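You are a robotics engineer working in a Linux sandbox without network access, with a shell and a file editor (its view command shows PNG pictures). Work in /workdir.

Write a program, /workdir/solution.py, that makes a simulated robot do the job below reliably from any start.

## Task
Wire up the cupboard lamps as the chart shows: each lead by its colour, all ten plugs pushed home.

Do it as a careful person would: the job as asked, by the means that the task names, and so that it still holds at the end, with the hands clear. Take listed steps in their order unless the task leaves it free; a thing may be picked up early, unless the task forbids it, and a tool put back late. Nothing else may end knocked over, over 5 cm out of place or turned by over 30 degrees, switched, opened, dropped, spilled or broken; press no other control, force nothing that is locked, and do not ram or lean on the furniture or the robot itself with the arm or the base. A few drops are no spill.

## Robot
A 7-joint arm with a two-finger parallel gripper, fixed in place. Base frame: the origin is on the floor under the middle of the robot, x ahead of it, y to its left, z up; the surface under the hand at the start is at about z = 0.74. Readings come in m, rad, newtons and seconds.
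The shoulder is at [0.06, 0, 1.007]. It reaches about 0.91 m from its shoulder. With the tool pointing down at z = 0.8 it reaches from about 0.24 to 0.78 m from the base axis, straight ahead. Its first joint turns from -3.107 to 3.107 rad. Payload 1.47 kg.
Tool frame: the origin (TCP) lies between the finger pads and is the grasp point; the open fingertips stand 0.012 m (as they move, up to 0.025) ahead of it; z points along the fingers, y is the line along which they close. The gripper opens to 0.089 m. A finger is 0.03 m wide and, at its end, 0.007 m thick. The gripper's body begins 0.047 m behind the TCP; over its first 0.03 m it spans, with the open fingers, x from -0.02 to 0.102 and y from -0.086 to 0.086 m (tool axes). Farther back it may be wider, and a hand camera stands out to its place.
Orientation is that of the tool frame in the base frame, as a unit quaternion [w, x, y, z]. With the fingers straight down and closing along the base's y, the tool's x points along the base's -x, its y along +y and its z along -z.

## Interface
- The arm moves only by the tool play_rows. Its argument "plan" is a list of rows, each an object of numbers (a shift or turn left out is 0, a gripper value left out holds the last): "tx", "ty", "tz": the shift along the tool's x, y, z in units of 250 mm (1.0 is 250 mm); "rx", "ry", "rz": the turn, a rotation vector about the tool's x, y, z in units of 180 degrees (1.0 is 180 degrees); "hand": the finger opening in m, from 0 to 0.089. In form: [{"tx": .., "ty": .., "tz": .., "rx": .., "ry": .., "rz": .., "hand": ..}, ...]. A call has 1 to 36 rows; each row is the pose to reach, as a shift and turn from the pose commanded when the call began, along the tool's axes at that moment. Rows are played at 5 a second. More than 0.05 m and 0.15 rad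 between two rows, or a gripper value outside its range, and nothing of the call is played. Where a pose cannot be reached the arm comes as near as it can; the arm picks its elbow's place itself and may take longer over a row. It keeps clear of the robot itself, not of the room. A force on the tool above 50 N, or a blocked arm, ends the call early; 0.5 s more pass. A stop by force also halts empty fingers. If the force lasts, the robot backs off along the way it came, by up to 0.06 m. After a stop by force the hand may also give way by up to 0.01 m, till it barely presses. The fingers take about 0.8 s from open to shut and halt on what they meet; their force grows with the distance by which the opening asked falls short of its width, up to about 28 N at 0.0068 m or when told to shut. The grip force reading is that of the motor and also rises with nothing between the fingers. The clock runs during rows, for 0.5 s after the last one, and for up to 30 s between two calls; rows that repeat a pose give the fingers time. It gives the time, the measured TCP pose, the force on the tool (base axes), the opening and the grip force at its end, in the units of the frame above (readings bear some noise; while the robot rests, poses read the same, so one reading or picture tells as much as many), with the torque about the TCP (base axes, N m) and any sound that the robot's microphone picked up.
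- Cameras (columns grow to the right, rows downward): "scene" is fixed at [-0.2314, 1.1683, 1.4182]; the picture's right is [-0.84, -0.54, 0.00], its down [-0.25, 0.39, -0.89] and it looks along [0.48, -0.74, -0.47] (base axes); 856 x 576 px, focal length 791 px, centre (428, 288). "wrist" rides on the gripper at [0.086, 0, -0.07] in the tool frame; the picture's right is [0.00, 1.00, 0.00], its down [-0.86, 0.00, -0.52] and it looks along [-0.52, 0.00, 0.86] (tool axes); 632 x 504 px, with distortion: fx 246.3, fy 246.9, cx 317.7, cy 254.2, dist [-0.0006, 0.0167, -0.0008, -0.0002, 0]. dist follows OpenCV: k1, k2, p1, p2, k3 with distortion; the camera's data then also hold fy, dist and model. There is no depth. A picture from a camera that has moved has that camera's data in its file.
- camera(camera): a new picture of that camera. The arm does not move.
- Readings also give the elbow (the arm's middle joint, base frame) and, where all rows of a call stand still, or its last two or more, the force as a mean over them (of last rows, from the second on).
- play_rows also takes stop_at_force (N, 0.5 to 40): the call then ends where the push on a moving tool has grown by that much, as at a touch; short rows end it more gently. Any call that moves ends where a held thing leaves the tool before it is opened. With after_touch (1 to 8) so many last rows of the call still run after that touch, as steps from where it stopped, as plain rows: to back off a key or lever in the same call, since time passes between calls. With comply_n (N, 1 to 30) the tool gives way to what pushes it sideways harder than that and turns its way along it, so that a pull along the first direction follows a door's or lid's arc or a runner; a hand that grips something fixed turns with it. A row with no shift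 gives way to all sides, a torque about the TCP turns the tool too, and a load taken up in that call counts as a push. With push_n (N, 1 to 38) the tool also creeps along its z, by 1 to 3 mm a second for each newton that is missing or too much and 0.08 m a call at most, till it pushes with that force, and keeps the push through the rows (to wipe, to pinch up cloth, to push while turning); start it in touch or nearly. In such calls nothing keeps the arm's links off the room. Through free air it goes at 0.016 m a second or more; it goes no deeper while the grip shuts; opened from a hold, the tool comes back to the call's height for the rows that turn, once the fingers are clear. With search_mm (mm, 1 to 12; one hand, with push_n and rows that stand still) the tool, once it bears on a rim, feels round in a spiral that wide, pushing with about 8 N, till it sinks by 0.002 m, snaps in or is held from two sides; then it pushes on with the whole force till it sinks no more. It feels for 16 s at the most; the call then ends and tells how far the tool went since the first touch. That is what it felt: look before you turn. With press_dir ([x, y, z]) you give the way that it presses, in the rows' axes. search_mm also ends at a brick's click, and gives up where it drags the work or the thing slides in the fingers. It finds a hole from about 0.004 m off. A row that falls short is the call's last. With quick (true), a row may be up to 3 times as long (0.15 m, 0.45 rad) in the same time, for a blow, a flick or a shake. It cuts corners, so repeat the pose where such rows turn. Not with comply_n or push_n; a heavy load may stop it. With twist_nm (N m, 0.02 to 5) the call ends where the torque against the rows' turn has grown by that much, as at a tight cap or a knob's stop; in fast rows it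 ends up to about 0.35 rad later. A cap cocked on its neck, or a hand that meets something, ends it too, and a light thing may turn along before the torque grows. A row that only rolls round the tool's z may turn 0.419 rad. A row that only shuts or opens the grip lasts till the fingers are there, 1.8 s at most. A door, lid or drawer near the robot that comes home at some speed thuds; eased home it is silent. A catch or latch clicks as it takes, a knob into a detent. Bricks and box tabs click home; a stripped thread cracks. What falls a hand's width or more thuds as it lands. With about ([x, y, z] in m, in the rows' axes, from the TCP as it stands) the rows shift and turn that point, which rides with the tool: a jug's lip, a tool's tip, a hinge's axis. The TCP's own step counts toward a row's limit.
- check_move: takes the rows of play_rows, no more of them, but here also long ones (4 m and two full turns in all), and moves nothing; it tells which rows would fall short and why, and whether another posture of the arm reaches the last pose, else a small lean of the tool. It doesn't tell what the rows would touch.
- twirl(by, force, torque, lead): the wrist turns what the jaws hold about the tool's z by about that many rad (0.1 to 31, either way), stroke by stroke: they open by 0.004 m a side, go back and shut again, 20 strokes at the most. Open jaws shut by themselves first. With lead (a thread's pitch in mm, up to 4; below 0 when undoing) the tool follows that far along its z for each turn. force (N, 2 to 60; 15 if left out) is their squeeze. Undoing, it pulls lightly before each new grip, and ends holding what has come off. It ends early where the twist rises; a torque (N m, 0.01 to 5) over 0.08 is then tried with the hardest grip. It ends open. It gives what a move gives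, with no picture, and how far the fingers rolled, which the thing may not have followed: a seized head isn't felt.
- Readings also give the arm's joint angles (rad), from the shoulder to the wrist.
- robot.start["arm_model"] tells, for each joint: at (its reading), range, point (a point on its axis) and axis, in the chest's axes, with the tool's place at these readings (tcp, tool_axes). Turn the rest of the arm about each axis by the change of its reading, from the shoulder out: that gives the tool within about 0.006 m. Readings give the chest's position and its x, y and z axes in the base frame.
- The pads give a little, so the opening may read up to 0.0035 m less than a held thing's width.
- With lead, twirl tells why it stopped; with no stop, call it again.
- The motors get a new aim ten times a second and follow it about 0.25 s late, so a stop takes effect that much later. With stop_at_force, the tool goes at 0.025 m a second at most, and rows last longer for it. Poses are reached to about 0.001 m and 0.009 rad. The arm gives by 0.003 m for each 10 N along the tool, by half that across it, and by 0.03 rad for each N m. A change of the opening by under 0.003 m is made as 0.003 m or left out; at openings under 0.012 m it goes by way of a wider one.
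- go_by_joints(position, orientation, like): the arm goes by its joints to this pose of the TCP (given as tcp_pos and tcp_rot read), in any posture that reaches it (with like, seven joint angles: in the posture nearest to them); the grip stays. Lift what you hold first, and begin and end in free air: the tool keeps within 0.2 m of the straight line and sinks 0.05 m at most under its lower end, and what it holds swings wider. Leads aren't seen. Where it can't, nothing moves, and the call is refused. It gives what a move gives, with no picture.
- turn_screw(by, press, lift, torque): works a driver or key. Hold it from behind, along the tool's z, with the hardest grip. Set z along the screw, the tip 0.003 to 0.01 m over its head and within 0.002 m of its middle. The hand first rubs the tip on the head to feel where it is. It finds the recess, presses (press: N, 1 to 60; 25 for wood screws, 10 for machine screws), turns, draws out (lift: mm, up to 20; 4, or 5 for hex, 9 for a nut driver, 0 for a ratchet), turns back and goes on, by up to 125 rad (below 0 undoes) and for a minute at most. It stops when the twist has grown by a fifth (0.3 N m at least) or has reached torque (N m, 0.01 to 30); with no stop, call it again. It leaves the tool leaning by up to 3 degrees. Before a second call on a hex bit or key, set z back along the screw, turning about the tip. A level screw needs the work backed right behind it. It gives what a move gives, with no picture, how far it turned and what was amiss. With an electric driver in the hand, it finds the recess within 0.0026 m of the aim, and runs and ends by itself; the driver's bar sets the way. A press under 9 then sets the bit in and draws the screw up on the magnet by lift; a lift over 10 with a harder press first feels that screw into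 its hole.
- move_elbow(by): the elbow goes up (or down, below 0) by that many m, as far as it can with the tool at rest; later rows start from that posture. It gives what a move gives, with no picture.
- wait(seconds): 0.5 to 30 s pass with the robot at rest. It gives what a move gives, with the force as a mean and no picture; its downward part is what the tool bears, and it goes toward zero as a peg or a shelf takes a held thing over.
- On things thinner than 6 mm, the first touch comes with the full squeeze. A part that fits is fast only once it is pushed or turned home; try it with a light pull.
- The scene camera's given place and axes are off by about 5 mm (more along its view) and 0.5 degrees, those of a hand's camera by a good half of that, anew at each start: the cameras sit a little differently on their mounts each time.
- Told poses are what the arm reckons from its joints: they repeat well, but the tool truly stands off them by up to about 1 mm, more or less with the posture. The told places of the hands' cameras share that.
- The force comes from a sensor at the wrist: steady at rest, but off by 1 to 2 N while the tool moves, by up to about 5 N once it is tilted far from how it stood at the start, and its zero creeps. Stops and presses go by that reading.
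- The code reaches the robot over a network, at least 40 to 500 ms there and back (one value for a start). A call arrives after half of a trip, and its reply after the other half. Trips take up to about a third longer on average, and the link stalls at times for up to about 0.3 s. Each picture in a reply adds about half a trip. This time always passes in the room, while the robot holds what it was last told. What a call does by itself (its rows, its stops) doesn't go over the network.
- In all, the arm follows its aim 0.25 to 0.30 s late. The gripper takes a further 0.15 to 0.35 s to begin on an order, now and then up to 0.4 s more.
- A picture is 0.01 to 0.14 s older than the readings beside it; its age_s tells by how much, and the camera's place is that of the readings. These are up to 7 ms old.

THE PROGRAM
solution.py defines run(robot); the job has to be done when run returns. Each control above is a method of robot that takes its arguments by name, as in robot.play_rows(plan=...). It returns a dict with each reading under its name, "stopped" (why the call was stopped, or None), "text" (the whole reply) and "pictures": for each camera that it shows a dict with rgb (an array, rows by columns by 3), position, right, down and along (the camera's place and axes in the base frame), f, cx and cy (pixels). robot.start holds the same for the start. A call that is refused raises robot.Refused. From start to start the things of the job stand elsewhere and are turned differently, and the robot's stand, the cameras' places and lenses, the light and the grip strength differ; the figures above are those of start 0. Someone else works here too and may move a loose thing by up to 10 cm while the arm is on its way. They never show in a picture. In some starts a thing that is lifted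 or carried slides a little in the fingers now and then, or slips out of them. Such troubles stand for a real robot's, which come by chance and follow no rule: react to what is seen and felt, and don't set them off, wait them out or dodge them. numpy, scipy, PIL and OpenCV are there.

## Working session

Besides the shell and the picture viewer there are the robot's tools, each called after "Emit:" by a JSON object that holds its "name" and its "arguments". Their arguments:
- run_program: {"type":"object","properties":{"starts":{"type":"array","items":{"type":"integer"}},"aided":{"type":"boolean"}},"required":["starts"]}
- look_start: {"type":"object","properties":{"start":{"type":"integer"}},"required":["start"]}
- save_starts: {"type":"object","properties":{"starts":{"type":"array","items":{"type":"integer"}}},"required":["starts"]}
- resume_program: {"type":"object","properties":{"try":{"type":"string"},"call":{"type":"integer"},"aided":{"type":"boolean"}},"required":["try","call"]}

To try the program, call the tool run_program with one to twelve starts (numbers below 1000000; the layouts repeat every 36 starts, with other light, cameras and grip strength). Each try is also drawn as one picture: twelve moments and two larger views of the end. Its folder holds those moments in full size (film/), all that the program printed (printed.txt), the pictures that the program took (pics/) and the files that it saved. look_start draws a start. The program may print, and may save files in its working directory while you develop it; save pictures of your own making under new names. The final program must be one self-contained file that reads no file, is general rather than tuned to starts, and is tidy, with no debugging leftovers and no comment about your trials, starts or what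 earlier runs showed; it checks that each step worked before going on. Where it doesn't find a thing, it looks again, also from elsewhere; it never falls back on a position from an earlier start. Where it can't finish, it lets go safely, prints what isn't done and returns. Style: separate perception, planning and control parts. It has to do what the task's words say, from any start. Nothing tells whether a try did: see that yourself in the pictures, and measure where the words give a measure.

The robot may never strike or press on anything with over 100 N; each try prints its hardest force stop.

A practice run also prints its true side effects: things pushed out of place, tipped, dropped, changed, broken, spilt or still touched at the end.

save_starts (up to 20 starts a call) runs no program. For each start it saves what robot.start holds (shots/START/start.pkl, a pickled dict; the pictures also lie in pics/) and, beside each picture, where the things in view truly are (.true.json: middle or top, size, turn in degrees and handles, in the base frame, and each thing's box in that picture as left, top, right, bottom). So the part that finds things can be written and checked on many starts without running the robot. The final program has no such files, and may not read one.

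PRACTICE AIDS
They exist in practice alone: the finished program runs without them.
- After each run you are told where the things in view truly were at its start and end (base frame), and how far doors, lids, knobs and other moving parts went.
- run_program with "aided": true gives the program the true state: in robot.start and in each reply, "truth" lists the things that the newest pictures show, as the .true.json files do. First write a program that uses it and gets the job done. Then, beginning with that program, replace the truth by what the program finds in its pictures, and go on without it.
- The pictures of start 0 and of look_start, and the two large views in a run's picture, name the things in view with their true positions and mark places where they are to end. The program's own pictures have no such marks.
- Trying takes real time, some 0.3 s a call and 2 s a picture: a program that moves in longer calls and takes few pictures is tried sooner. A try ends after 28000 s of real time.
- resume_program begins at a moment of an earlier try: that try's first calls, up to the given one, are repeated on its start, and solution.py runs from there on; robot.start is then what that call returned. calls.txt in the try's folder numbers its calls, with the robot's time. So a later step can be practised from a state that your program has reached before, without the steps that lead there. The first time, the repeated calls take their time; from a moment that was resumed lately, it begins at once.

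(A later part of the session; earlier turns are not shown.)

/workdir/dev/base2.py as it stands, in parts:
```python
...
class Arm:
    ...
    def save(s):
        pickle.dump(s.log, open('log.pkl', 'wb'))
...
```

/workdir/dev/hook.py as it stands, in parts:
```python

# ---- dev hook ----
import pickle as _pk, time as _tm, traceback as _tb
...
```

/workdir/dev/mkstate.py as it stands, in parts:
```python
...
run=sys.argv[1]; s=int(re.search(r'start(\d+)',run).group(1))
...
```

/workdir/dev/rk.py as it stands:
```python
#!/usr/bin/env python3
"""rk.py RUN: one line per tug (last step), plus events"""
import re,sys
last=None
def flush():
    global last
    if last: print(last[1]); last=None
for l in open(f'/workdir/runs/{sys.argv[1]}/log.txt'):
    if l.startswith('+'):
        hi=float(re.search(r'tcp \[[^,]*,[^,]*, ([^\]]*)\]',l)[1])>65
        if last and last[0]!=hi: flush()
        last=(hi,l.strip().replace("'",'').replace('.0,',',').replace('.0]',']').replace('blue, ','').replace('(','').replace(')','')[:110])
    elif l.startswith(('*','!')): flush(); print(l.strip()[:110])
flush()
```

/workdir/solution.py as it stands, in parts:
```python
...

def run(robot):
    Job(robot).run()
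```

```bash
cd /workdir && for r in runs/*_start{5,41,77,113,365,32,68,104,24,60,96,384,376880,710717}; do echo "$r: $(tr '\n' '|' < $r/printed.txt | cut -c1-260)"; done; ls runs/018_start5/pics runs/019_start5/pics runs/020_start32/pics runs/042_start68/pics runs/045_start68/pics | grep -v json | tr '\n' ' '
```

```text
runs/006_start5: jump [ 0.97  0.21  0.    1.59 -0.22  1.21  1.04] [0.942, 0.215, 0.033, 1.587, -0.227, 1.206, 1.04] [0.4202, 0.4501, 1.0497] 2.8|go [0.42 0.45 1.05] err [0.  0.3 0. ] [ 0.004 -0.001  0.   ] F [0.2, 0.0, 0.2] w 0.0889 clk 4.0 real 0.8 ['mean force: [0.16, -0.02,
runs/010_start5: 
runs/011_start5: Trying again: the yellow lead could not be moved on.|Trying again: the blue lead could not be moved on.|Trying again: the yellow plug is out of reach.|Trying again: the yellow plug is not where it was.|Trying again: the chart was not found.|Trying again: the c
runs/016_start5: 
runs/017_start5: 
runs/018_start5: 
runs/019_start5: 
runs/024_start5: 
runs/027_start5: Traceback (most recent call last):|  File "solution.py", line 2001, in run|    try: _run(_Spy(robot))|         ~~~~^^^^^^^^^^^^^|  File "solution.py", line 1961, in run|    job.hand.rock(plan_rocking(job.kinematics, b, pinch))|    ~~~~~~~~~~~~~^^^^^^^^^^^^^^^^
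runs/028_start5: 
runs/030_start5: Setback with blue: the pinched cord was lost or could not be moved.|Not done: no plug is home in power unit OUT, dimmer IN, dimmer OUT, splitter IN, splitter B, splitter C, sink lamp, rack lamp.|
runs/032_start41: Setback with blue: no plug that can be taken is in sight.|Setback with blue: no plug that can be taken is in sight.|Setback with blue: no plug that can be taken is in sight.|Setback with blue: no plug that can be taken is in sight.|Setback with blue: no plug t
runs/033_start41: Setback with blue: the fingers did not close on the cord.|Setback with blue: no plug that can be taken is in sight.|Setback with blue: no plug that can be taken is in sight.|Not done: no plug is home in power unit OUT, dimmer IN, dimmer OUT, splitter IN, split
runs/039_start41: Setback with blue: the pinched cord could not be moved.|Setback with blue: the pinched cord is out of reach.|Setback with blue: the pinched cord is out of reach.|Setback with blue: the pinched cord is out of reach.|Setback with blue: the pinched cord is out of
runs/040_start41: Setback with blue: the fingers did not close on the cord.|Setback with blue: the fingers did not close on the cord.|Setback with blue: the pinched cord is out of reach.|Setback with blue: the pinched cord is out of reach.|Setback with blue: the pinched cord is
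runs/049_start41: Setback with blue: the pinched cord could not be moved.|Setback with blue: no plug that can be taken is in sight.|Setback with blue: no plug that can be taken is in sight.|Setback with blue: no plug that can be taken is in sight.|Setback with blue: no plug tha
runs/033_start77: Setback with blue: the fingers did not close on the cord.|Not done: no plug is home in power unit OUT, dimmer IN, dimmer OUT, splitter IN, splitter B, splitter C, sink lamp, rack lamp.|
runs/039_start113: Setback with blue: the pinched cord could not be moved.|Setback with blue: no plug that can be taken is in sight.|Stopping: the arm keeps meeting something that it does not see.|Not done: no plug is home in power unit OUT, dimmer IN, dimmer OUT, splitter IN, s
runs/046_start365: Setback with blue: the pinched cord could not be moved.|Setback with blue: no plug that can be taken is in sight.|Setback with blue: the pinched cord is out of reach.|Setback with blue: the pinched cord is out of reach.|Setback with blue: the cord does not com
runs/017_start32: 
runs/020_start32: 
runs/021_start32: 
runs/022_start32: 
runs/023_start32: 
runs/027_start32: Traceback (most recent call last):|  File "solution.py", line 2001, in run|    try: _run(_Spy(robot))|         ~~~~^^^^^^^^^^^^^|  File "solution.py", line 1961, in run|    job.hand.rock(plan_rocking(job.kinematics, b, pinch))|    ~~~~~~~~~~~~~^^^^^^^^^^^^^^^^
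runs/030_start32: Setback with blue: the pinched cord was lost or could not be moved.|Setback with blue: no plug that can be taken is in sight.|Setback with blue: no plug that can be taken is in sight.|Setback with blue: no plug that can be taken is in sight.|Setback with blue:
runs/032_start32: Setback with blue: the pinched cord is out of reach.|Setback with blue: the pinched cord is out of reach.|Setback with blue: the pinched cord is out of reach.|Setback with blue: the pinched cord is out of reach.|Setback with blue: the pinched cord is out of re
runs/033_start68: Setback with blue: the pinched cord could not be moved.|Setback with blue: the pinched cord is out of reach.|Setback with blue: the pinched cord is out of reach.|Setback with blue: the pinched cord is out of reach.|Setback with blue: the pinched cord is out of
runs/039_start68: Setback with blue: the fingers did not close on the cord.|Setback with blue: the pinched cord is out of reach.|Setback with blue: the pinched cord is out of reach.|Setback with blue: the pinched cord is out of reach.|Setback with blue: the pinched cord is out 
runs/040_start68: Setback with blue: the fingers did not close on the cord.|Setback with blue: the fingers met something above the cord.|Setback with blue: the fingers met something above the cord.|Setback with blue: the chart is hidden or is being dragged away.|Setback with bl
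runs/041_start68: 
runs/042_start68: 
runs/043_start68: 
runs/044_start68: 
runs/045_start68: 
runs/049_start68: Setback with blue: the pinched cord could not be moved.|Setback with blue: the chart still holds the cord.|Setback with blue: the chart still holds the cord.|Setback with blue: the chart still holds the cord.|Setback with blue: the chart still holds the cord.|
runs/039_start104: Setback with blue: the pinched cord is out of reach.|Setback with blue: the pinched cord is out of reach.|Setback with blue: the pinched cord is out of reach.|Setback with blue: the pinched cord is out of reach.|Setback with blue: the pinched cord is out of re
runs/017_start24: 
runs/025_start24: 
runs/026_start24: 
runs/027_start24: Traceback (most recent call last):|  File "solution.py", line 2001, in run|    try: _run(_Spy(robot))|         ~~~~^^^^^^^^^^^^^|  File "solution.py", line 1961, in run|    job.hand.rock(plan_rocking(job.kinematics, b, pinch))|    ~~~~~~~~~~~~~^^^^^^^^^^^^^^^^
runs/030_start24: Setback with blue: the chart is hidden or is being dragged away.|Setback with blue: the lead could not be moved on.|Not done: no plug is home in power unit OUT, dimmer IN, dimmer OUT, splitter IN, splitter B, splitter C, sink lamp, rack lamp.|
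runs/031_start24: 
runs/032_start60: Not done: no plug is home in power unit OUT, dimmer IN, dimmer OUT, splitter IN, splitter B, splitter C, sink lamp, rack lamp.|
runs/040_start60: Setback with blue: no plug that can be taken is in sight.|Setback with blue: no plug that can be taken is in sight.|Setback with blue: no plug that can be taken is in sight.|Setback with blue: no plug that can be taken is in sight.|Setback with blue: no plug t
runs/049_start60: Setback with blue: no plug that can be taken is in sight.|Setback with blue: no plug that can be taken is in sight.|Setback with blue: no plug that can be taken is in sight.|Setback with blue: no plug that can be taken is in sight.|Setback with blue: no plug t
runs/033_start96: Not done: no plug is home in power unit OUT, dimmer IN, dimmer OUT, splitter IN, splitter B, splitter C, sink lamp, rack lamp.|
runs/046_start384: Setback with blue: the chart is hidden or is being dragged away.|Setback with blue: the fingers met something above the cord.|Setback with blue: the chart is hidden or is being dragged away.|All ten plugs are home.|
runs/048_start376880: Setback with blue: the pinched cord could not be moved.|Setback with blue: the lead could not be moved on.|Setback with yellow, blue: the chart was not found.|Stopping: the arm keeps meeting something that it does not see.|Not done: no plug is home in splitter
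runs/048_start710717: Setback with grey: the grey plug is not where it was.|Setback with blue: the pinched cord could not be moved.|Setback with blue: the fingers did not close on the cord.|Setback with blue: the fingers did not close on the cord.|Setback with blue: the fingers did
runs/018_start5/pics: 075_wrist.png 079_wrist.png 082_wrist.png 086_wrist.png 089_wrist.png 093_wrist.png 096_wrist.png 100_wrist.png 103_wrist.png 106_wrist.png  runs/019_start5/pics: 079_wrist.png 082_wrist.png 086_wrist.png 089_wrist.png 093_wrist.png 096_wrist.png 100_wrist.png 103_wrist.png 107_wrist.png 110_wrist.png 114_wrist.png 123_wrist.png 132_wrist.png 140_wrist.png 149_wrist.png 158_wrist.png 167_wrist.png 176_wrist.png 184_wrist.png  runs/020_start32/pics: 075_scene.png 076_wrist.png 079_scene.png 082_scene.png 083_wrist.png 086_scene.png 089_scene.png 090_wrist.png 093_scene.png 096_scene.png 097_wrist.png 100_scene.png 103_scene.png 104_wrist.png 107_scene.png 110_scene.png 111_wrist.png 114_scene.png 117_scene.png 118_wrist.png 126_wrist.png  runs/042_start68/pics: 068_wrist.png 081_wrist.png 082_scene.png  runs/045_start68/pics: 100_scene.png 102_wrist.png 108_wrist.png 111_wrist.png 116_wrist.png 117_scene.png 121_wrist.png 122_scene.png 126_wrist.png 127_scene.png 131_wrist.png 132_scene.png 134_wrist.png 136_wrist.png bash: runs/016_start5/printed.txt: No such file or directory
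```

```bash
cd /workdir && ls runs/017_start5/pics runs/017_start32/pics runs/017_start24/pics | grep -v json | tr '\n' ' '; python3 - <<'E'
from PIL import Image
import glob
W=Image.new('RGB',(1500,1000))
for i,s in enumerate((5,32,24)):
    fs=sorted(glob.glob(f'runs/017_start{s}/pics/*wrist.png'))
    for j,f in enumerate(fs[-4:-2]):
        W.paste(Image.open(f).crop((170,100,470,400)).resize((500,500),Image.LANCZOS),(i*500,j*500))
W.save('v/pinch3.png')
E
```

```text
runs/017_start24/pics: 000_scene.png 000_wrist.png 003_wrist.png 006_wrist.png 008_wrist.png 012_wrist.png 014_wrist.png 019_wrist.png 024_wrist.png 028_wrist.png 031_wrist.png 035_wrist.png 037_wrist.png 040_wrist.png 042_wrist.png 045_wrist.png 047_wrist.png 049_wrist.png 052_wrist.png 056_wrist.png 058_wrist.png  runs/017_start32/pics: 000_scene.png 000_wrist.png 004_wrist.png 006_wrist.png 008_wrist.png 012_wrist.png 017_wrist.png 021_wrist.png 027_wrist.png 029_wrist.png 034_wrist.png 038_wrist.png 041_wrist.png 043_wrist.png 045_wrist.png 048_wrist.png 050_wrist.png 052_wrist.png 055_wrist.png 059_wrist.png 064_wrist.png 066_wrist.png  runs/017_start5/pics: 000_scene.png 000_wrist.png 004_wrist.png 006_wrist.png 008_wrist.png 013_wrist.png 015_wrist.png 020_wrist.png 025_wrist.png 030_wrist.png 032_wrist.png 036_wrist.png 038_wrist.png 040_wrist.png 043_wrist.png 045_wrist.png 048_wrist.png 050_wrist.png 052_wrist.png 056_wrist.png 058_wrist.png 063_wrist.png 068_wrist.png 
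```

View /workdir/v/pinch3.png

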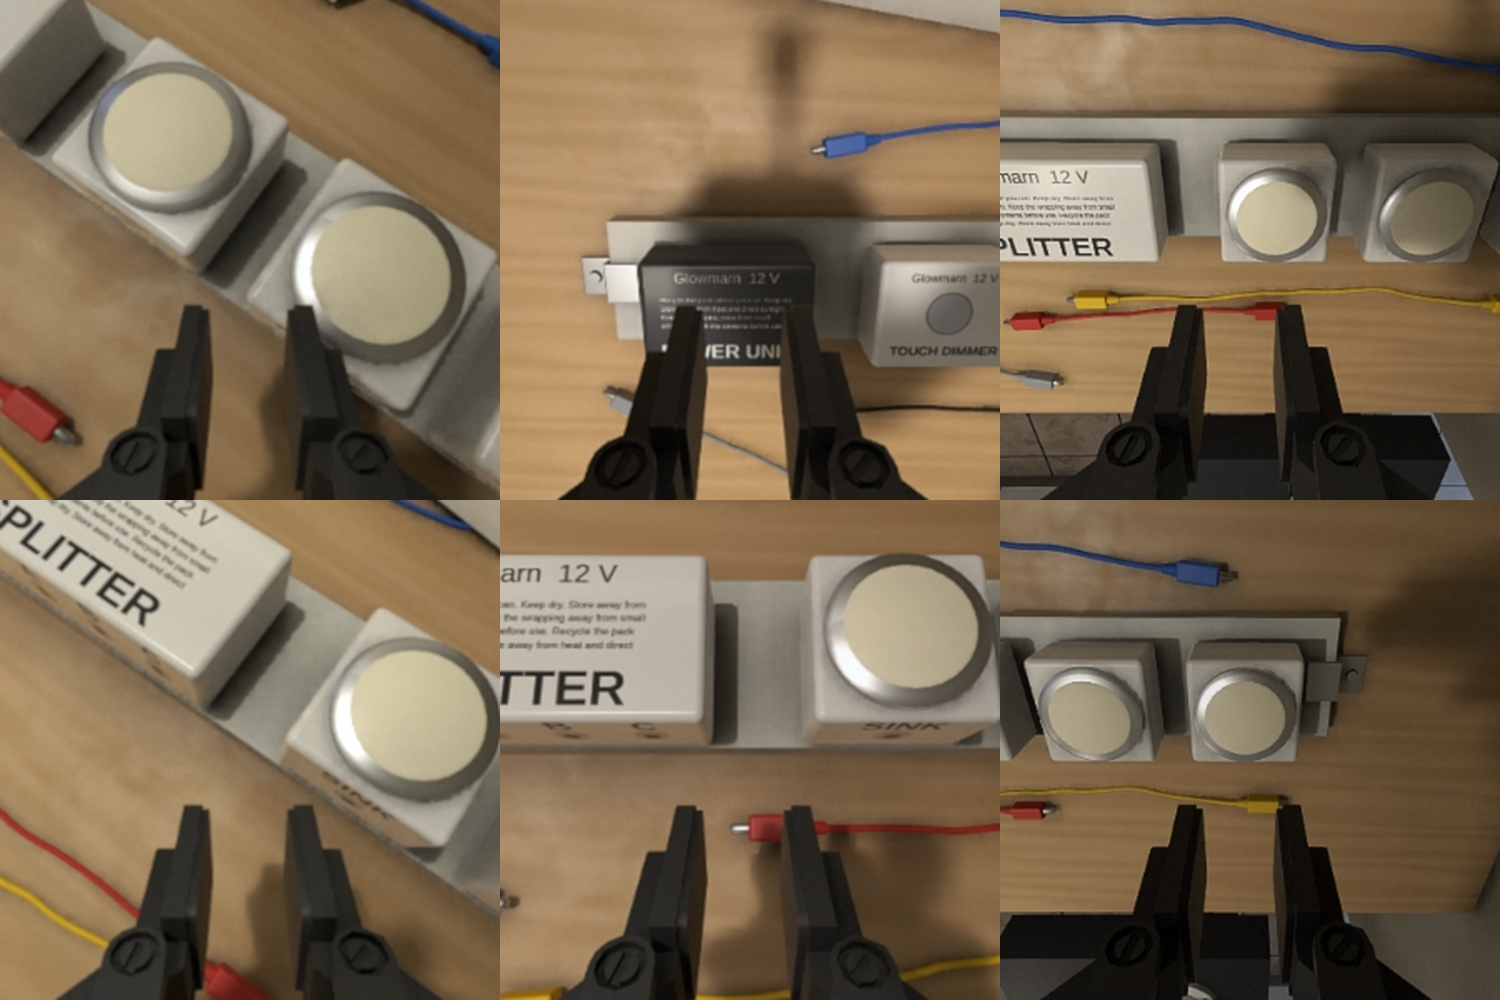

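```bash
cd /workdir && python3 - <<'E'
from PIL import Image
W=Image.new('RGB',(1500,1000))
L=[('017_start5','056',(120,0,420,200)),('017_start5','058',(200,0,500,200)),('045_start68','136',(120,40,520,307)),('020_start32','076',(120,40,520,307))]
for i,(r,n,c) in enumerate(L):
    W.paste(Image.open(f'runs/{r}/pics/{n}_wrist.png').crop(c).resize((750,500),Image.LANCZOS),((i%2)*750,(i//2)*500))
W.save('v/pinch3.png')
E
grep '^\*' runs/045_start68/log.txt | cut -c1-170 | head -30; grep '^\*' runs/041_start68/log.txt | cut -c1-150 | head -24
```

```text
* z 0.0 [-2.5, -0.1, 3.7]
* go 0.042 -0.027 -0.0015 w 0.022 0.0 [1.235, -3.7329, 6.5]
* go 0.042 -0.027 -0.0029 w 0.022 0.0 [1.4695, -3.8911, 6.8]
* go 0.042 -0.018 -0.0041 w 0.0224 0.4 [1.7285, -3.1276, 5.7]
* go 0.042 -0.011 -0.0056 w 0.0228 0.3 [1.3386, -2.6941, 4.6]
* go 0.042 -0.011 -0.0071 w 0.0268 0.6 [0.837, -1.1616, 3.7]
* go 0.042 -0.011 -0.0086 w 0.0324 1.0 [2.7702, -2.7214, 6.1]
* go 0.042 -0.011 -0.0101 w 0.0364 0.7 [2.6203, -1.4262, 6.4]
* [('blue', [368, 12], None), ('wiri', [-4, 95], None)]
* go 0.042 -0.011 -0.0115 w 0.0428 1.4 [3.929, -2.3943, 8.2]
* go 0.042 -0.011 -0.0123 w 0.0476 1.7 [3.5773, -2.157, 7.7]
* go 0.042 -0.011 -0.0133 w 0.0524 3.1 [3.8146, -1.8053, 9.1]
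* [('blue', [364, 13], None), ('wiri', [-11, 99], None)]
* go 0.042 -0.011 -0.0139 w 0.058 3.6 [2.8437, -3.624, 10.0]
* go 0.042 -0.011 -0.0142 w 0.0632 2.7 [3.8118, -2.3152, 8.3]
* go 0.042 -0.011 -0.015 w 0.0692 5.0 [3.1056, -2.3506, 8.4]
* [('blue', [358, 14], None), ('wiri', [-25, 104], None)]
* go 0.042 -0.011 -0.0157 w 0.0732 4.7 [3.0074, -2.3697, 9.1]
* go 0.042 -0.011 -0.0163 w 0.0784 3.8 [2.3803, -2.2879, 8.0]
* go 0.042 -0.011 -0.0172 w 0.0848 3.2 [2.3366, -3.1113, 7.3]
* [('blue', [348, 11], None), ('wiri', [-37, 109], None)]
* [('blue', [347, 11], None), ('blue', [346, 70], None), ('wiri', [-40, 111], None)]
* travel True
* [('blue', [-11, -95]), ('blue', [391, 96]), ('wiri', [9, 95])]
* w 0.084 0.084 0.0 [0.2, 0.0, 0.1]
* w 0.079 0.0788 0.0 [0.0, 0.1, 0.1]
* w 0.074 0.074 0.1 [0.3, -0.1, 0.1]
* w 0.069 0.0688 0.1 [0.4, 0.1, -0.1]
* w 0.064 0.064 0.1 [0.2, 0.0, -0.2]
* w 0.059 0.0592 0.5 [0.7, 0.6, 1.0]
* w 0.054 0.0544 0.7 [0.7, 1.2, 0.5]
* w 0.049 0.0496 1.2 [1.0, 1.4, 1.0]
* w 0.044 0.044 1.0 [0.3, 1.4, 0.9]
* w 0.039 0.0392 1.0 [0.4, 1.2, 0.4]
* w 0.034 0.0344 0.3 [0.2, 0.7, -0.1]
* w 0.029 0.0296 0.0 [0.3, 0.5, -0.3]
* w 0.024 0.0236 0.7 [0.5, 0.9, 0.4]
* w 0.019 0.0188 0.0 [-0.4, 0.0, -0.1]
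* w 0.014 0.0136 0.4 [0.2, 0.5, -0.1]
* w 0.009 0.0096 0.0 [0.0, 0.3, 0.0]
* w 0.004 0.004 2.0 [0.6, 0.8, -0.2]
* [('blue', [390, 98]), ('wiri', [27, 101])]
```

View /workdir/v/pinch3.png

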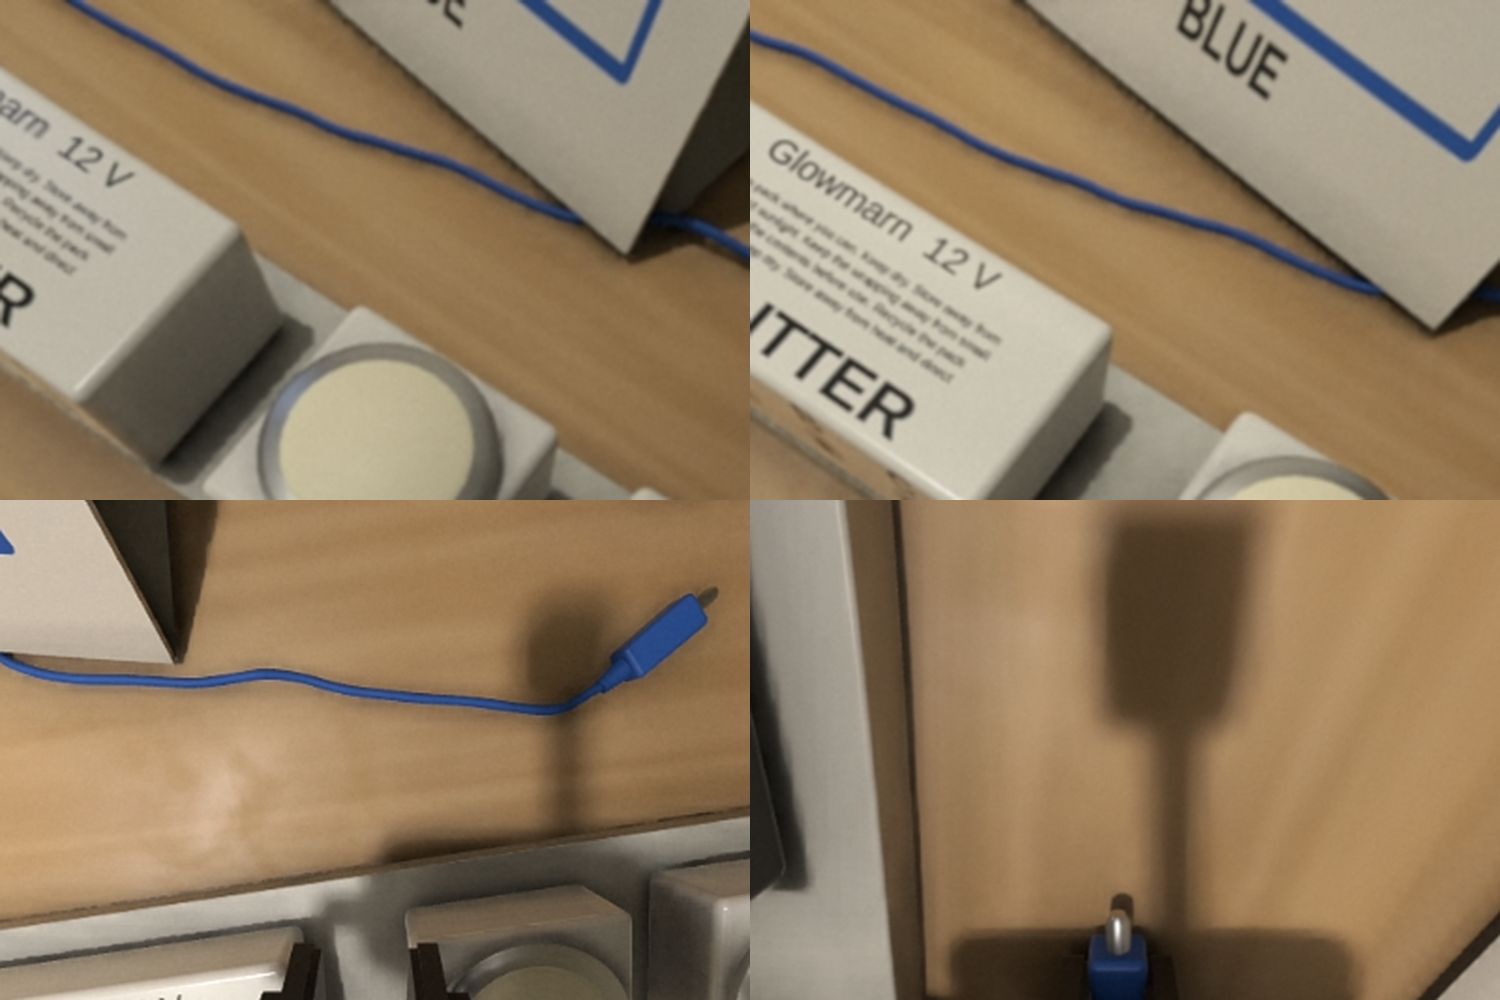

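```bash
cd /workdir && python3 - <<'E'
import re
for r in ('018_start5','019_start5','020_start32','021_start32','022_start32','023_start32','025_start24'):
    s=open(f'runs/{r}/solution.py').read()
    i=s.rfind('def run(robot):\n    job = resumed_job'); j=s.find('# ---- dev hook',i)
    print('==',r); print('\n'.join(l[:190] for l in s[i:j].split('\n')[2:14]))
    L=[l.strip()[:150] for l in open(f'runs/{r}/log.txt') if l.startswith('*')]
    print('\n'.join(L[::max(1,len(L)//6)][:7]))
E
cat dev/x4.py | cut -c1-260; cut -c1-200 dev/state68.py | grep -v arm_model; cat dev/mkstate.py | cut -c1-200
```

```text
== 018_start5
    C = b.chart
    report(job, 'start')
    arm.move(arm.aim.shifted(UP * 0.004), speed=0.02, free=False); report(job, 'up')
    for d in [(0, -0.02), (0, -0.02), (0.005, -0.02), (0.01, -0.005), (0.01, -0.005), (0.01, -0.005), (0.01, -0.005), (0.01, -0.005)]:
        arm.move(arm.aim.shifted(C.R @ [*d, 0]), speed=0.02, stop_at_force=8); report(job, d)


* start tcp [310.0, 38.0, 30.0] F [-0.1, 0.6, 1.3] [('blue', [-198, -127], ''), ('blue', [315, 43], ''), ('wiri', [4, 95], -100.0)]
* up tcp [310.0, 38.0, 34.0] F [0.1, 0.1, -0.1] [('blue', [-198, -127], ''), ('blue', [315, 43], ''), ('wiri', [4, 95], -100.0)]
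* (0, -0.02) tcp [310.0, 17.0, 34.0] F [0.1, 0.3, -0.1] [('blue', [-198, -127], ''), ('blue', [315, 23], ''), ('wiri', [4, 95], -100.0)]
* (0, -0.02) tcp [310.0, -2.0, 34.0] F [0.1, 0.0, -0.1] [('blue', [-198, -127], ''), ('blue', [316, 4], ''), ('wiri', [4, 95], -100.0)]
* (0.005, -0.02) tcp [315.0, -22.0, 34.0] F [-1.0, 0.5, -0.1] [('blue', [-198, -127], ''), ('blue', [320, -17], ''), ('wiri', [5, 95], -100.0)]
* (0.01, -0.005) tcp [323.0, -26.0, 35.0] F [-3.2, 4.3, -1.2] [('blue', [-194, -125], ''), ('blue', [328, -20], ''), ('wiri', [13, 92], -100.0)]
* (0.01, -0.005) tcp [323.0, -26.0, 34.0] F [0.3, 1.4, 0.7] [('blue', [-193, -125], ''), ('blue', [328, -20], ''), ('wiri', [14, 91], -100.0)]
== 019_start5
    C = b.chart
    def go(x, y, z=0, speed=0.02):
        arm.move(arm.aim.shifted(C.R @ [x, y, z]), speed=speed, free=False)
    go(0, 0, 0.004); go(0, -0.03); report(job, 'start')
    for k in range(6):
        go(0.003, 0, speed=0.002); report(job, 'pull'); 
        if k >= 2: arm.robot.wait(seconds=20); report(job, 'waited')
    for k in range(4):
        for _ in range(3):
            go(-0.008, 0.035, speed=0.05); go(0.009, -0.035, speed=0.05)
        report(job, 'wiggled')
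    for k in range(4):
* start tcp [310.0, 8.0, 34.0] F [0.2, 0.3, -0.1] [('blue', [-198, -127], ''), ('blue', [316, 14], ''), ('wiri', [4, 95], -100.0)]
* pull tcp [319.0, 8.0, 34.0] F [-1.2, 0.2, -0.1] [('blue', [-197, -127], ''), ('blue', [324, 14], ''), ('wiri', [8, 95], -100.0)]
* waited tcp [322.0, 8.0, 34.0] F [-0.5, 0.0, -0.1] [('blue', [-195, -127], ''), ('blue', [327, 14], ''), ('wiri', [16, 94], -99.0)]
* pull tcp [328.0, 7.0, 34.0] F [-1.0, 0.1, -0.2] [('blue', [-187, -124], ''), ('blue', [334, 13], ''), ('wiri', [35, 94], -97.0)]
* wiggled tcp [334.0, 8.0, 34.0] F [-1.2, 0.2, 0.1] [('blue', [-180, -123], ''), ('blue', [339, 14], ''), ('wiri', [53, 91], -97.0)]
* wiggled up tcp [343.0, 8.0, 34.0] F [-0.6, 0.3, 1.2] [('blue', [-171, -121], ''), ('blue', [350, 15], ''), ('wiri', [82, 80], -97.0)]
* wiggled up tcp [352.0, 8.0, 34.0] F [-1.9, -0.3, 2.5] [('blue', [-165, -118], ''), ('blue', [359, 15], ''), ('wiri', [98, 76], -97.0)]
== 020_start32
    C = b.chart
    def go(x, y, z=0, speed=0.02):
        arm.move(arm.aim.shifted(C.R @ [x, y, z]), speed=speed, free=False)
    go(0, 0, 0.004); report(job, 'start'); job.eyes.snap()
    for k in range(12):
        go(-0.004, 0, speed=0.004); report(job, 'pull')
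        if k % 2: job.eyes.snap()
    arm.grip(OPENING); arm.move(arm.aim.offset((0, 0, -0.08)))
    job.eyes.look(C.out([0.22, -0.1, 0.16]), C.out([0.16, 0, 0]))


* start tcp [-100.0, -80.0, 30.0] F [0.4, 0.4, 0.0] [('blue', [-106, -82], ''), ('blue', [403, 100], ''), ('wiri', [6, 95], -99.0)]
* pull tcp [-108.0, -79.0, 30.0] F [0.9, 0.1, 0.0] [('blue', [-113, -82], ''), ('blue', [393, 98], ''), ('wiri', [-3, 94], -101.0)]
* pull tcp [-116.0, -80.0, 31.0] F [1.4, 0.4, 0.1] [('blue', [-121, -82], ''), ('blue', [385, 96], ''), ('wiri', [-11, 91], -103.0)]
* pull tcp [-120.0, -81.0, 30.0] F [0.3, 0.2, 0.2] [('blue', [-126, -83], ''), ('blue', [380, 95], ''), ('wiri', [-17, 90], -104.0)]
* pull tcp [-123.0, -82.0, 31.0] F [0.7, 0.3, 0.4] [('blue', [-129, -84], ''), ('blue', [376, 95], ''), ('wiri', [-20, 90], -104.0)]
* pull tcp [-126.0, -85.0, 30.0] F [0.4, -0.0, 0.6] [('blue', [-132, -87], ''), ('blue', [373, 94], ''), ('wiri', [-24, 89], -105.0)]
* pull tcp [-131.0, -88.0, 30.0] F [1.3, 0.2, 0.1] [('blue', [-136, -90], ''), ('blue', [368, 92], ''), ('wiri', [-30, 88], -106.0)]
== 021_start32
    C = b.chart
    def go(x, y, z=0, speed=0.02, **k):
        return arm.move(arm.aim.shifted(C.R @ [x, y, z]), speed=speed, free=False, **k)
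    arm.grip(OPENING); arm.move(arm.aim.offset((0, 0, -0.08)))
    job.eyes.look(C.out([0.22, -0.1, 0.16]), C.out([0.16, 0, 0]))
    tool = Frame(C.out([0.06, -0.0095, 0.025 + 0.012]), tool_axes(heading(C.R[:, 0]), 0.08, 0))
    dlog('*', job.eyes.travel(tool.shifted(UP * 0.06)), clearance([tool], b.boxes()))
    arm.grip(0.0); arm.move(tool); go(0, 0, -0.016, 0.01, stop_at_force=2); go(0, 0, 0.0008); report(job, 'down'); job.eyes.snap()
    for k in range(8):
        go(0.012, 0, speed=0.01); report(job, 'push')
        job.eyes.snap()
    arm.move(arm.aim.offset((0, 0, -0.08)))
* True -0.0083
* down tcp [60.0, -10.0, 31.0] F [0.3, 0.6, 0.4] [('blue', [-105, -81], ''), ('blue', [403, 100], ''), ('wiri', [6, 96], -99.0)]
* push tcp [72.0, -10.0, 30.0] F [0.2, -0.1, 0.5] [('blue', [-105, -81], ''), ('blue', [403, 100], ''), ('wiri', [6, 96], -99.0)]
* push tcp [84.0, -10.0, 30.0] F [0.6, 0.3, 0.7] [('blue', [-105, -81], ''), ('blue', [403, 100], ''), ('wiri', [6, 96], -99.0)]
* push tcp [96.0, -10.0, 30.0] F [0.0, -0.1, 0.6] [('blue', [-105, -81], ''), ('blue', [403, 100], ''), ('wiri', [6, 96], -99.0)]
* push tcp [108.0, -10.0, 30.0] F [0.4, 0.3, 0.9] [('blue', [-105, -81], ''), ('blue', [403, 100], ''), ('wiri', [6, 96], -99.0)]
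* push tcp [120.0, -10.0, 30.0] F [0.1, 0.1, 0.5] [('blue', [-105, -81], ''), ('blue', [403, 100], ''), ('wiri', [6, 96], -99.0)]
== 022_start32
    C = b.chart
    def go(x, y, z=0, speed=0.02, **k):
        return arm.move(arm.aim.shifted(C.R @ [x, y, z]), speed=speed, free=False, **k)
    arm.grip(OPENING); arm.move(arm.aim.offset((0, 0, -0.08)))
    job.eyes.look(C.out([0.22, -0.1, 0.16]), C.out([0.16, 0, 0]))
    tool = Frame(C.out([0.085, -0.0125, 0.025 + 0.012]), tool_axes(heading(C.R[:, 0]), 0.08, 0))
    dlog('*', job.eyes.travel(tool.shifted(UP * 0.06)), clearance([tool], b.boxes()))
    arm.grip(0.0); arm.move(tool); go(0, 0, -0.014, 0.005, stop_at_force=5); go(0, 0, 0.0008); report(job, 'down'); job.eyes.snap()
    for k in range(8):
        go(0.012, 0, speed=0.01); report(job, 'push')
        job.eyes.snap()
    arm.move(arm.aim.offset((0, 0, -0.08)))
* True -0.0057
* down tcp [85.0, -13.0, 25.0] F [-0.9, 1.7, 3.0] [('blue', [-105, -81], ''), ('blue', [403, 100], ''), ('wiri', [6, 96], -99.0)]
* push tcp [96.0, -12.0, 25.0] F [-1.2, -0.4, 3.3] [('blue', [-104, -81], ''), ('blue', [403, 100], ''), ('wiri', [6, 96], -99.0)]
* push tcp [108.0, -13.0, 25.0] F [-1.9, -0.1, 3.4] [('blue', [-99, -80], ''), ('blue', [403, 100], ''), ('wiri', [6, 96], -99.0)]
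* push tcp [121.0, -13.0, 24.0] F [-2.2, -0.3, 3.7] [('blue', [-81, -79], ''), ('blue', [402, 100], ''), ('wiri', [7, 98], -99.0)]
* push tcp [133.0, -13.0, 25.0] F [-2.2, -0.3, 3.6] [('blue', [-68, -80], ''), ('blue', [397, 99], ''), ('wiri', [14, 96], -98.0)]
* push tcp [145.0, -12.0, 24.0] F [-2.4, 0.5, 3.4] [('blue', [-56, -81], ''), ('blue', [398, 100], ''), ('wiri', [27, 95], -97.0)]
== 023_start32
    C = b.chart; held = Frame(np.array([0.0061, 0, 0.019]), turn([np.pi, 0, 0]))
    tail = (arm.pose @ held).out([PLUG_TAIL, 0, 0]); c = C.out([0.138, 0, 0.003]); L = np.linalg.norm(tail - c)
    R = arm.aim.R; off = arm.aim.p - tail
    def at(x, d, y=0.0): return Frame(C.out([x, y, 0.003]) + L * C.R @ unit(np.array(d, float)) + off, R)
    flat, steep = (-1, -0.17, 0.04), (0.6, -0.1, 0.8)
    def arc(x, a, b_, slack=0.015):
        return [at(x, unit(np.array(a, float)) * (1 - s) + unit(np.array(b_, float)) * s).shifted(-slack * C.R @ unit(unit(np.array(a, float)) * (1 - s) + unit(np.array(b_, float)) * s)) for
    arm.move(arm.aim.shifted(UP * 0.005)); report(job, 'start'); x = 0.138
    for k in range(3):
        arm.move(*arc(x, flat, steep), speed=0.12); report(job, 'over')
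        for t in np.linspace(x, 0.235, 4)[1:]:
            arm.move(at(t, steep), speed=0.02); report(job, 'B %.3f' % t)
* start tcp [-100.0, -80.0, 31.0] F [0.3, 0.0, 0.3] [('blue', [-105, -81], ''), ('blue', [403, 100], ''), ('wiri', [6, 95], -99.0)]
* B 0.203 tcp [325.0, -29.0, 207.0] F [-0.4, 0.2, -0.7] [('blue', [319, -32], ''), ('blue', [408, 92], ''), ('wiri', [69, 93], -93.0)]
* A 0.210 tcp [-37.0, -46.0, 31.0] F [1.6, 0.4, 0.5] [('blue', [-42, -47], ''), ('blue', [426, 109], ''), ('wiri', [59, 82], -97.0)]
* B 0.202 tcp [324.0, -28.0, 207.0] F [-0.7, 0.1, -0.4] [('blue', [319, -31], ''), ('blue', [428, 94], ''), ('wiri', [47, 85], -98.0)]
* over tcp [3.0, -43.0, 31.0] F [0.0, 0.0, 1.0] [('blue', [-2, -45], ''), ('blue', [435, 113], ''), ('wiri', [75, 86], -95.0)]
* over tcp [298.0, -28.0, 196.0] F [0.6, 0.3, 0.1] [('blue', [293, -30], ''), ('blue', [430, 94], ''), ('wiri', [23, 84], -103.0)]
* B 0.235 tcp [357.0, -29.0, 207.0] F [-0.0, 0.6, 0.2] [('blue', [352, -31], ''), ('blue', [433, 96], ''), ('wiri', [61, 91], -97.0)]
== 025_start24
    C = b.chart; s = arm.aim
    def by(x, y, z): return s.shifted(C.R @ [x, y, z])
    arm.move(by(0, 0, 0.02)); report(job, 'start')
    for x in (0.01, 0.02, 0.035, 0.05):
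        arm.move(by(x, 0, 0.03), speed=0.02); report(job, 'pull')
    arm.move(by(0.0, 0, 0.06), speed=0.05); report(job, 'back')
    for z in (0.2, 0.25, 0.3):
        arm.move(by(0.0, 0, z), speed=0.03); report(job, 'up')
    job.eyes.snap()


* start tcp [250.0, -94.0, 49.0] F [-0.3, 0.0, -0.7] [('blue', [-255, 41], ''), ('blue', [263, -97], ''), ('wiri', [1, 96], -85.0)]
* pull tcp [260.0, -94.0, 59.0] F [-0.9, 0.1, -0.8] [('blue', [-247, 36], ''), ('blue', [273, -96], ''), ('wiri', [8, 94], -83.0)]
* pull tcp [270.0, -94.0, 59.0] F [-0.7, 0.2, -0.8] [('blue', [-236, 32], ''), ('blue', [283, -97], ''), ('wiri', [15, 94], -82.0)]
* pull tcp [286.0, -93.0, 59.0] F [-0.7, 0.1, -0.7] [('blue', [-218, 29], ''), ('blue', [298, -97], ''), ('wiri', [25, 94], -81.0)]
* pull tcp [301.0, -94.0, 59.0] F [-0.2, -0.1, -0.8] [('blue', [-208, 14], ''), ('blue', [313, -97], ''), ('wiri', [31, 94], -80.0)]
* back tcp [250.0, -94.0, 90.0] F [-0.1, 0.0, -0.8] [('blue', [-213, 17], ''), ('blue', [264, -97], ''), ('wiri', [31, 94], -80.0)]
* up tcp [251.0, -94.0, 230.0] F [-0.1, 0.1, -1.0] [('blue', [-209, 10], ''), ('blue', [264, -97], ''), ('wiri', [31, 94], -80.0)]
def report(job, tag):
    arm, b = job.arm, job.bench
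    arm._take(arm.robot.wait(seconds=0.5))
    arm.robot.camera(camera='scene'); tr = arm.robot.truth or []
    tr = tr['things'] if isinstance(tr, dict) else tr
    s = [(t['name'][:4], np.round(b.chart.into(t['centre']) * 1000).astype(int).tolist()[:2], t.get('yaw') if 'chart' in t['name'] else '') for t in tr if 'chart' in t['name'] or t['name'] == 'blue plug']
    dlog('*', tag, 'tcp', np.round(1000 * b.chart.into(arm.pose.p)), 'F', np.round(arm.force @ b.chart.R, 1), s)

def resumed_job(robot, plugged=()):
    job = Job(robot); b = job.bench
    b.rail = Frame(*map(np.array, [[0.47952439966391835, 0.4912470176641008, 0.74], [[-1.931185373407088e-05, 0.9999999998135262, 0.0], [-0.9999999998135262, -1.931185373407088e-05, 0.0], [0.0, 0.0, 1
    job.eyes.mount = np.array([0.002242585294022605, 0.0023462163725071076, -0.0006561888858172361, -0.0015039275021953217, -0.004730115670912854, -0.003174950813883061])
    job.wiring = {'black': ['power unit OUT', 'dimmer IN'], 'grey': ['dimmer OUT', 'splitter IN'], 'red': ['splitter C', 'sink lamp'], 'yellow': ['splitter B', 'rack lamp'], 'blue': ['splitter A', 'co
    for c in plugged:
        for s in job.wiring.get(c, [c]): b.plugged[s] = [k for k, v in job.wiring.items() if s in v][0]
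    return job
#!/usr/bin/env python3
"""mkstate.py RUN : write dev/state.py with the surveyed state of that run embedded"""
import sys,pickle,re
run=sys.argv[1]; s=int(re.search(r'start(\d+)',run).group(1))
D=pickle.load(open(f'/workdir/runs/{run}/data.pkl','rb'))
S=pickle.load(open(f'/workdir/shots/{s%36}/start.pkl','rb'))
import numpy as np
L=lambda x:[np.asarray(y).tolist() for y in x]
st={k:S[k] for k in ('arm_model','chest position','chest axes')}
import json
st=json.loads(json.dumps(st,default=lambda a:np.asarray(a).tolist()))
open('/workdir/dev/state.py','w').write(f'''
def resumed_job(robot, plugged=()):
    robot.start = dict(robot.start); robot.start.update({st!r})
    job = Job(robot); b = job.bench
    b.rail = Frame(*map(np.array, {L(D['rail'])!r})); b.chart = Frame(*map(np.array, {L(D['chart'])!r})); b.top = {np.array(D['top']).tolist()!r}
    job.eyes.mount = np.array({D['mount'].tolist()!r})
    job.wiring = {{'black': ['power unit OUT', 'dimmer IN'], 'grey': ['dimmer OUT', 'splitter IN'], 'red': ['splitter C', 'sink lamp'], 'yellow': ['splitter B', 'rack lamp'], 'blue': ['splitter A', 'c
    for c in plugged:
        for s in job.wiring.get(c, [c]): b.plugged[s] = [k for k, v in job.wiring.items() if s in v][0]
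    return job
''')
```

```bash
cd /workdir && for r in 030_start5 032_start41 033_start41 033_start77 039_start41 039_start113 040_start41 040_start60; do echo "== $r: $(tail -1 runs/$r/printed.txt | cut -c1-200)"; done; python3 - <<'E'
import ast,difflib
def funcs(p):
    s=open(p).read(); t=ast.parse(s); d={}
    for n in ast.walk(t):
        if isinstance(n,ast.FunctionDef) and n.name not in d: d[n.name]=ast.get_source_segment(s,n)
    return d
a=funcs('runs/033_start77/solution.py'); b=funcs('solution.py')
for k in ('plan_rocking','rock','grip_cord','draw_cord','find_pinch','free_pinched_cord'):
    print('#####',k)
    print('\n'.join(l[:170] for l in difflib.unified_diff(a.get(k,'').split('\n'),b[k].split('\n'),lineterm='',n=0) if not l.startswith(('@@','---','+++'))))
E
python3 dev/rk.py 033_start77 | cut -c1-120 | head -50
```

```text
== 030_start5: Not done: no plug is home in power unit OUT, dimmer IN, dimmer OUT, splitter IN, splitter B, splitter C, sink lamp, rack lamp.
== 032_start41: Not done: no plug is home in power unit OUT, dimmer IN, dimmer OUT, splitter IN, splitter A, splitter B, splitter C, sink lamp, rack lamp, coffee lamp.
== 033_start41: Not done: no plug is home in power unit OUT, dimmer IN, dimmer OUT, splitter IN, splitter A, splitter B, splitter C, sink lamp, rack lamp, coffee lamp.
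== 033_start77: Not done: no plug is home in power unit OUT, dimmer IN, dimmer OUT, splitter IN, splitter B, splitter C, sink lamp, rack lamp.
== 039_start41: Not done: no plug is home in power unit OUT, dimmer IN, dimmer OUT, splitter IN, splitter A, splitter B, splitter C, sink lamp, rack lamp, coffee lamp.
== 039_start113: Not done: no plug is home in power unit OUT, dimmer IN, dimmer OUT, splitter IN, splitter A, splitter B, splitter C, sink lamp, rack lamp, coffee lamp.
== 040_start41: Not done: no plug is home in power unit OUT, dimmer IN, dimmer OUT, splitter IN, splitter A, splitter B, splitter C, sink lamp, rack lamp, coffee lamp.
== 040_start60: Not done: no plug is home in power unit OUT, dimmer IN, dimmer OUT, splitter IN, splitter A, splitter B, splitter C, sink lamp, rack lamp, coffee lamp.
##### plan_rocking

##### rock
-        """Tug a pinched cord both ways till the chart stays behind; tells whether it came along at all."""
-        self.eyes.travel(self.arm.kinematics.tool)
-        at_rest = self.eyes.watch_chart()
+        """Tug a pinched cord both ways till the chart stays behind; tells whether the chart came along at all."""
+        watch = self.eyes.watch_chart()
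-        shift = drift = self.bench.chart_at_first.into(self.bench.chart.p)[0]
+        shifts = [self.bench.chart_at_first.into(self.bench.chart.p)[0]]
-            goal = max(self.SWAY, tug.way * shift + self.SWAY / 2)
+            goal = max(self.SWAY, tug.way * shifts[-1] + self.SWAY / 2)
-                seen = chart_shift(at_rest, self.eyes.watch_chart())
-                if seen is None or abs(drift + seen) > 3 * self.SWAY:
+                seen = watch()
+                if seen is None or abs(shifts[0] + seen[0]) > 3 * self.SWAY:
-                shift = drift + seen
-                if tug.way * shift > goal:
+                shifts.append(shifts[0] + seen[0])
+                if tug.way * shifts[-1] > goal:
-        return bool(slack_steps)
+        return np.ptp(shifts) > self.SWAY / 3
##### grip_cord

##### draw_cord

##### find_pinch
-    images, masks = [view.evidence[colour] for view in views], [view.open_sight for view in views]
+    images, masks = [view.cord_evidence(colour) for view in views], [view.open_sight for view in views]
-    blocked = [side for side in (-1, 1) if not len(cord_at(side * np.arange(half + 0.002, half + 0.35, 0.001), foot))]
-    in_front = sum(plug.colour == colour and chart.into(plug.frame.p)[1] < 0 for plug in plugs)
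+    depths = [chart.into(plug.frame.p)[1] for plug in plugs if plug.colour == colour]
+    blocked = [side for side in (-1, 1)
+               if len(depths) < 2 or not len(cord_at(side * np.arange(half + 0.005, half + 0.35, 0.001), foot))]
-    if in_front >= len(blocked) or not touches:
+    if sum(depth < 0 for depth in depths) >= len(blocked) or not touches:
##### free_pinched_cord
+                self.rockings[colour] += 1
+                if self.rockings[colour] > self.MOST_ROCKINGS:
+                    raise Setback("the cord does not come free of the chart")
* pinch blue 0.179 chart [0.8475, 0.2616, 0.74] -100.4915
! step  SETBACK the fingers did not close on the cord
* pinch blue 0.184 chart [0.8469, 0.2637, 0.74] -100.4915
+ tcp [268, -9, 96] w 0.0021 shift 0.019 [[-9, -73], [322, 65], wiri, [24, 97]]
+ tcp [65, -42, 43] w 0.0021 shift -0.0145 [[272, 62], wiri, [-12, 90]]
+ tcp [289, -9, 97] w 0.0021 shift 0.0247 [[11, -69], [283, 113], wiri, [30, 97]]
+ tcp [54, -44, 42] w 0.0015 shift -0.02 [[-106, -125], [242, 77], wiri, [-14, 95]]
+ tcp [312, -9, 96] w 0.0015 shift 0.0232 [[32, -67], [252, 124], wiri, [32, 103]]
+ tcp [53, -43, 42] w 0.0011 shift -0.018 [[232, 83], wiri, [-9, 100]]
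+ tcp [333, -9, 96] w 0.0008 shift 0.0225 [[55, -66], [255, 117], wiri, [33, 106]]
+ tcp [43, -43, 42] w 0.0008 shift -0.0199 [[232, 67], wiri, [-11, 99]]
+ tcp [355, -8, 96] w 0.0008 shift 0.022 [[82, -70], [253, 109], wiri, [33, 106]]
+ tcp [43, -42, 42] w 0.0008 shift -0.0156 [[232, 67], wiri, [-6, 102]]
+ tcp [378, -8, 96] w 0.0004 shift 0.0247 [[258, 101], wiri, [36, 106]]
+ tcp [32, -43, 42] w 0.0004 shift -0.0174 [[227, 54], wiri, [-8, 99]]
+ tcp [388, -8, 96] w 0.0004 shift 0.0214 [[244, 92], wiri, [32, 106]]
+ tcp [32, -42, 42] w 0.0004 shift -0.0153 [[220, 57], wiri, [-5, 102]]
+ tcp [399, -8, 96] w 0.0004 shift 0.0205 [[243, 84], wiri, [32, 107]]
+ tcp [22, -42, 43] w 0.0004 shift -0.0181 [[221, 43], wiri, [-9, 100]]
+ tcp [410, -9, 96] w 0.0004 shift 0.02 [[221, 74], wiri, [30, 105]]
+ tcp [22, -43, 43] w 0.0004 shift -0.0158 [[211, 45], wiri, [-6, 102]]
+ tcp [421, -9, 96] w 0.0004 shift 0.0241 [[248, 72], wiri, [35, 106]]
+ tcp [11, -43, 42] w 0.0004 shift -0.0229 [[215, 35], wiri, [-13, 100]]
+ tcp [421, -9, 96] w 0.0004 shift 0.0198 [[190, -46], [224, 66], wiri, [30, 104]]
+ tcp [11, -42, 43] w 0.0004 shift -0.019 [[184, -60], [213, 35], wiri, [-8, 102]]
+ tcp [476, -9, 96] w 0.0004 shift -0.0074 [[296, 43]]
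* rock True
* pinch blue None chart [0.857, 0.2722, 0.74] -104.4915
```

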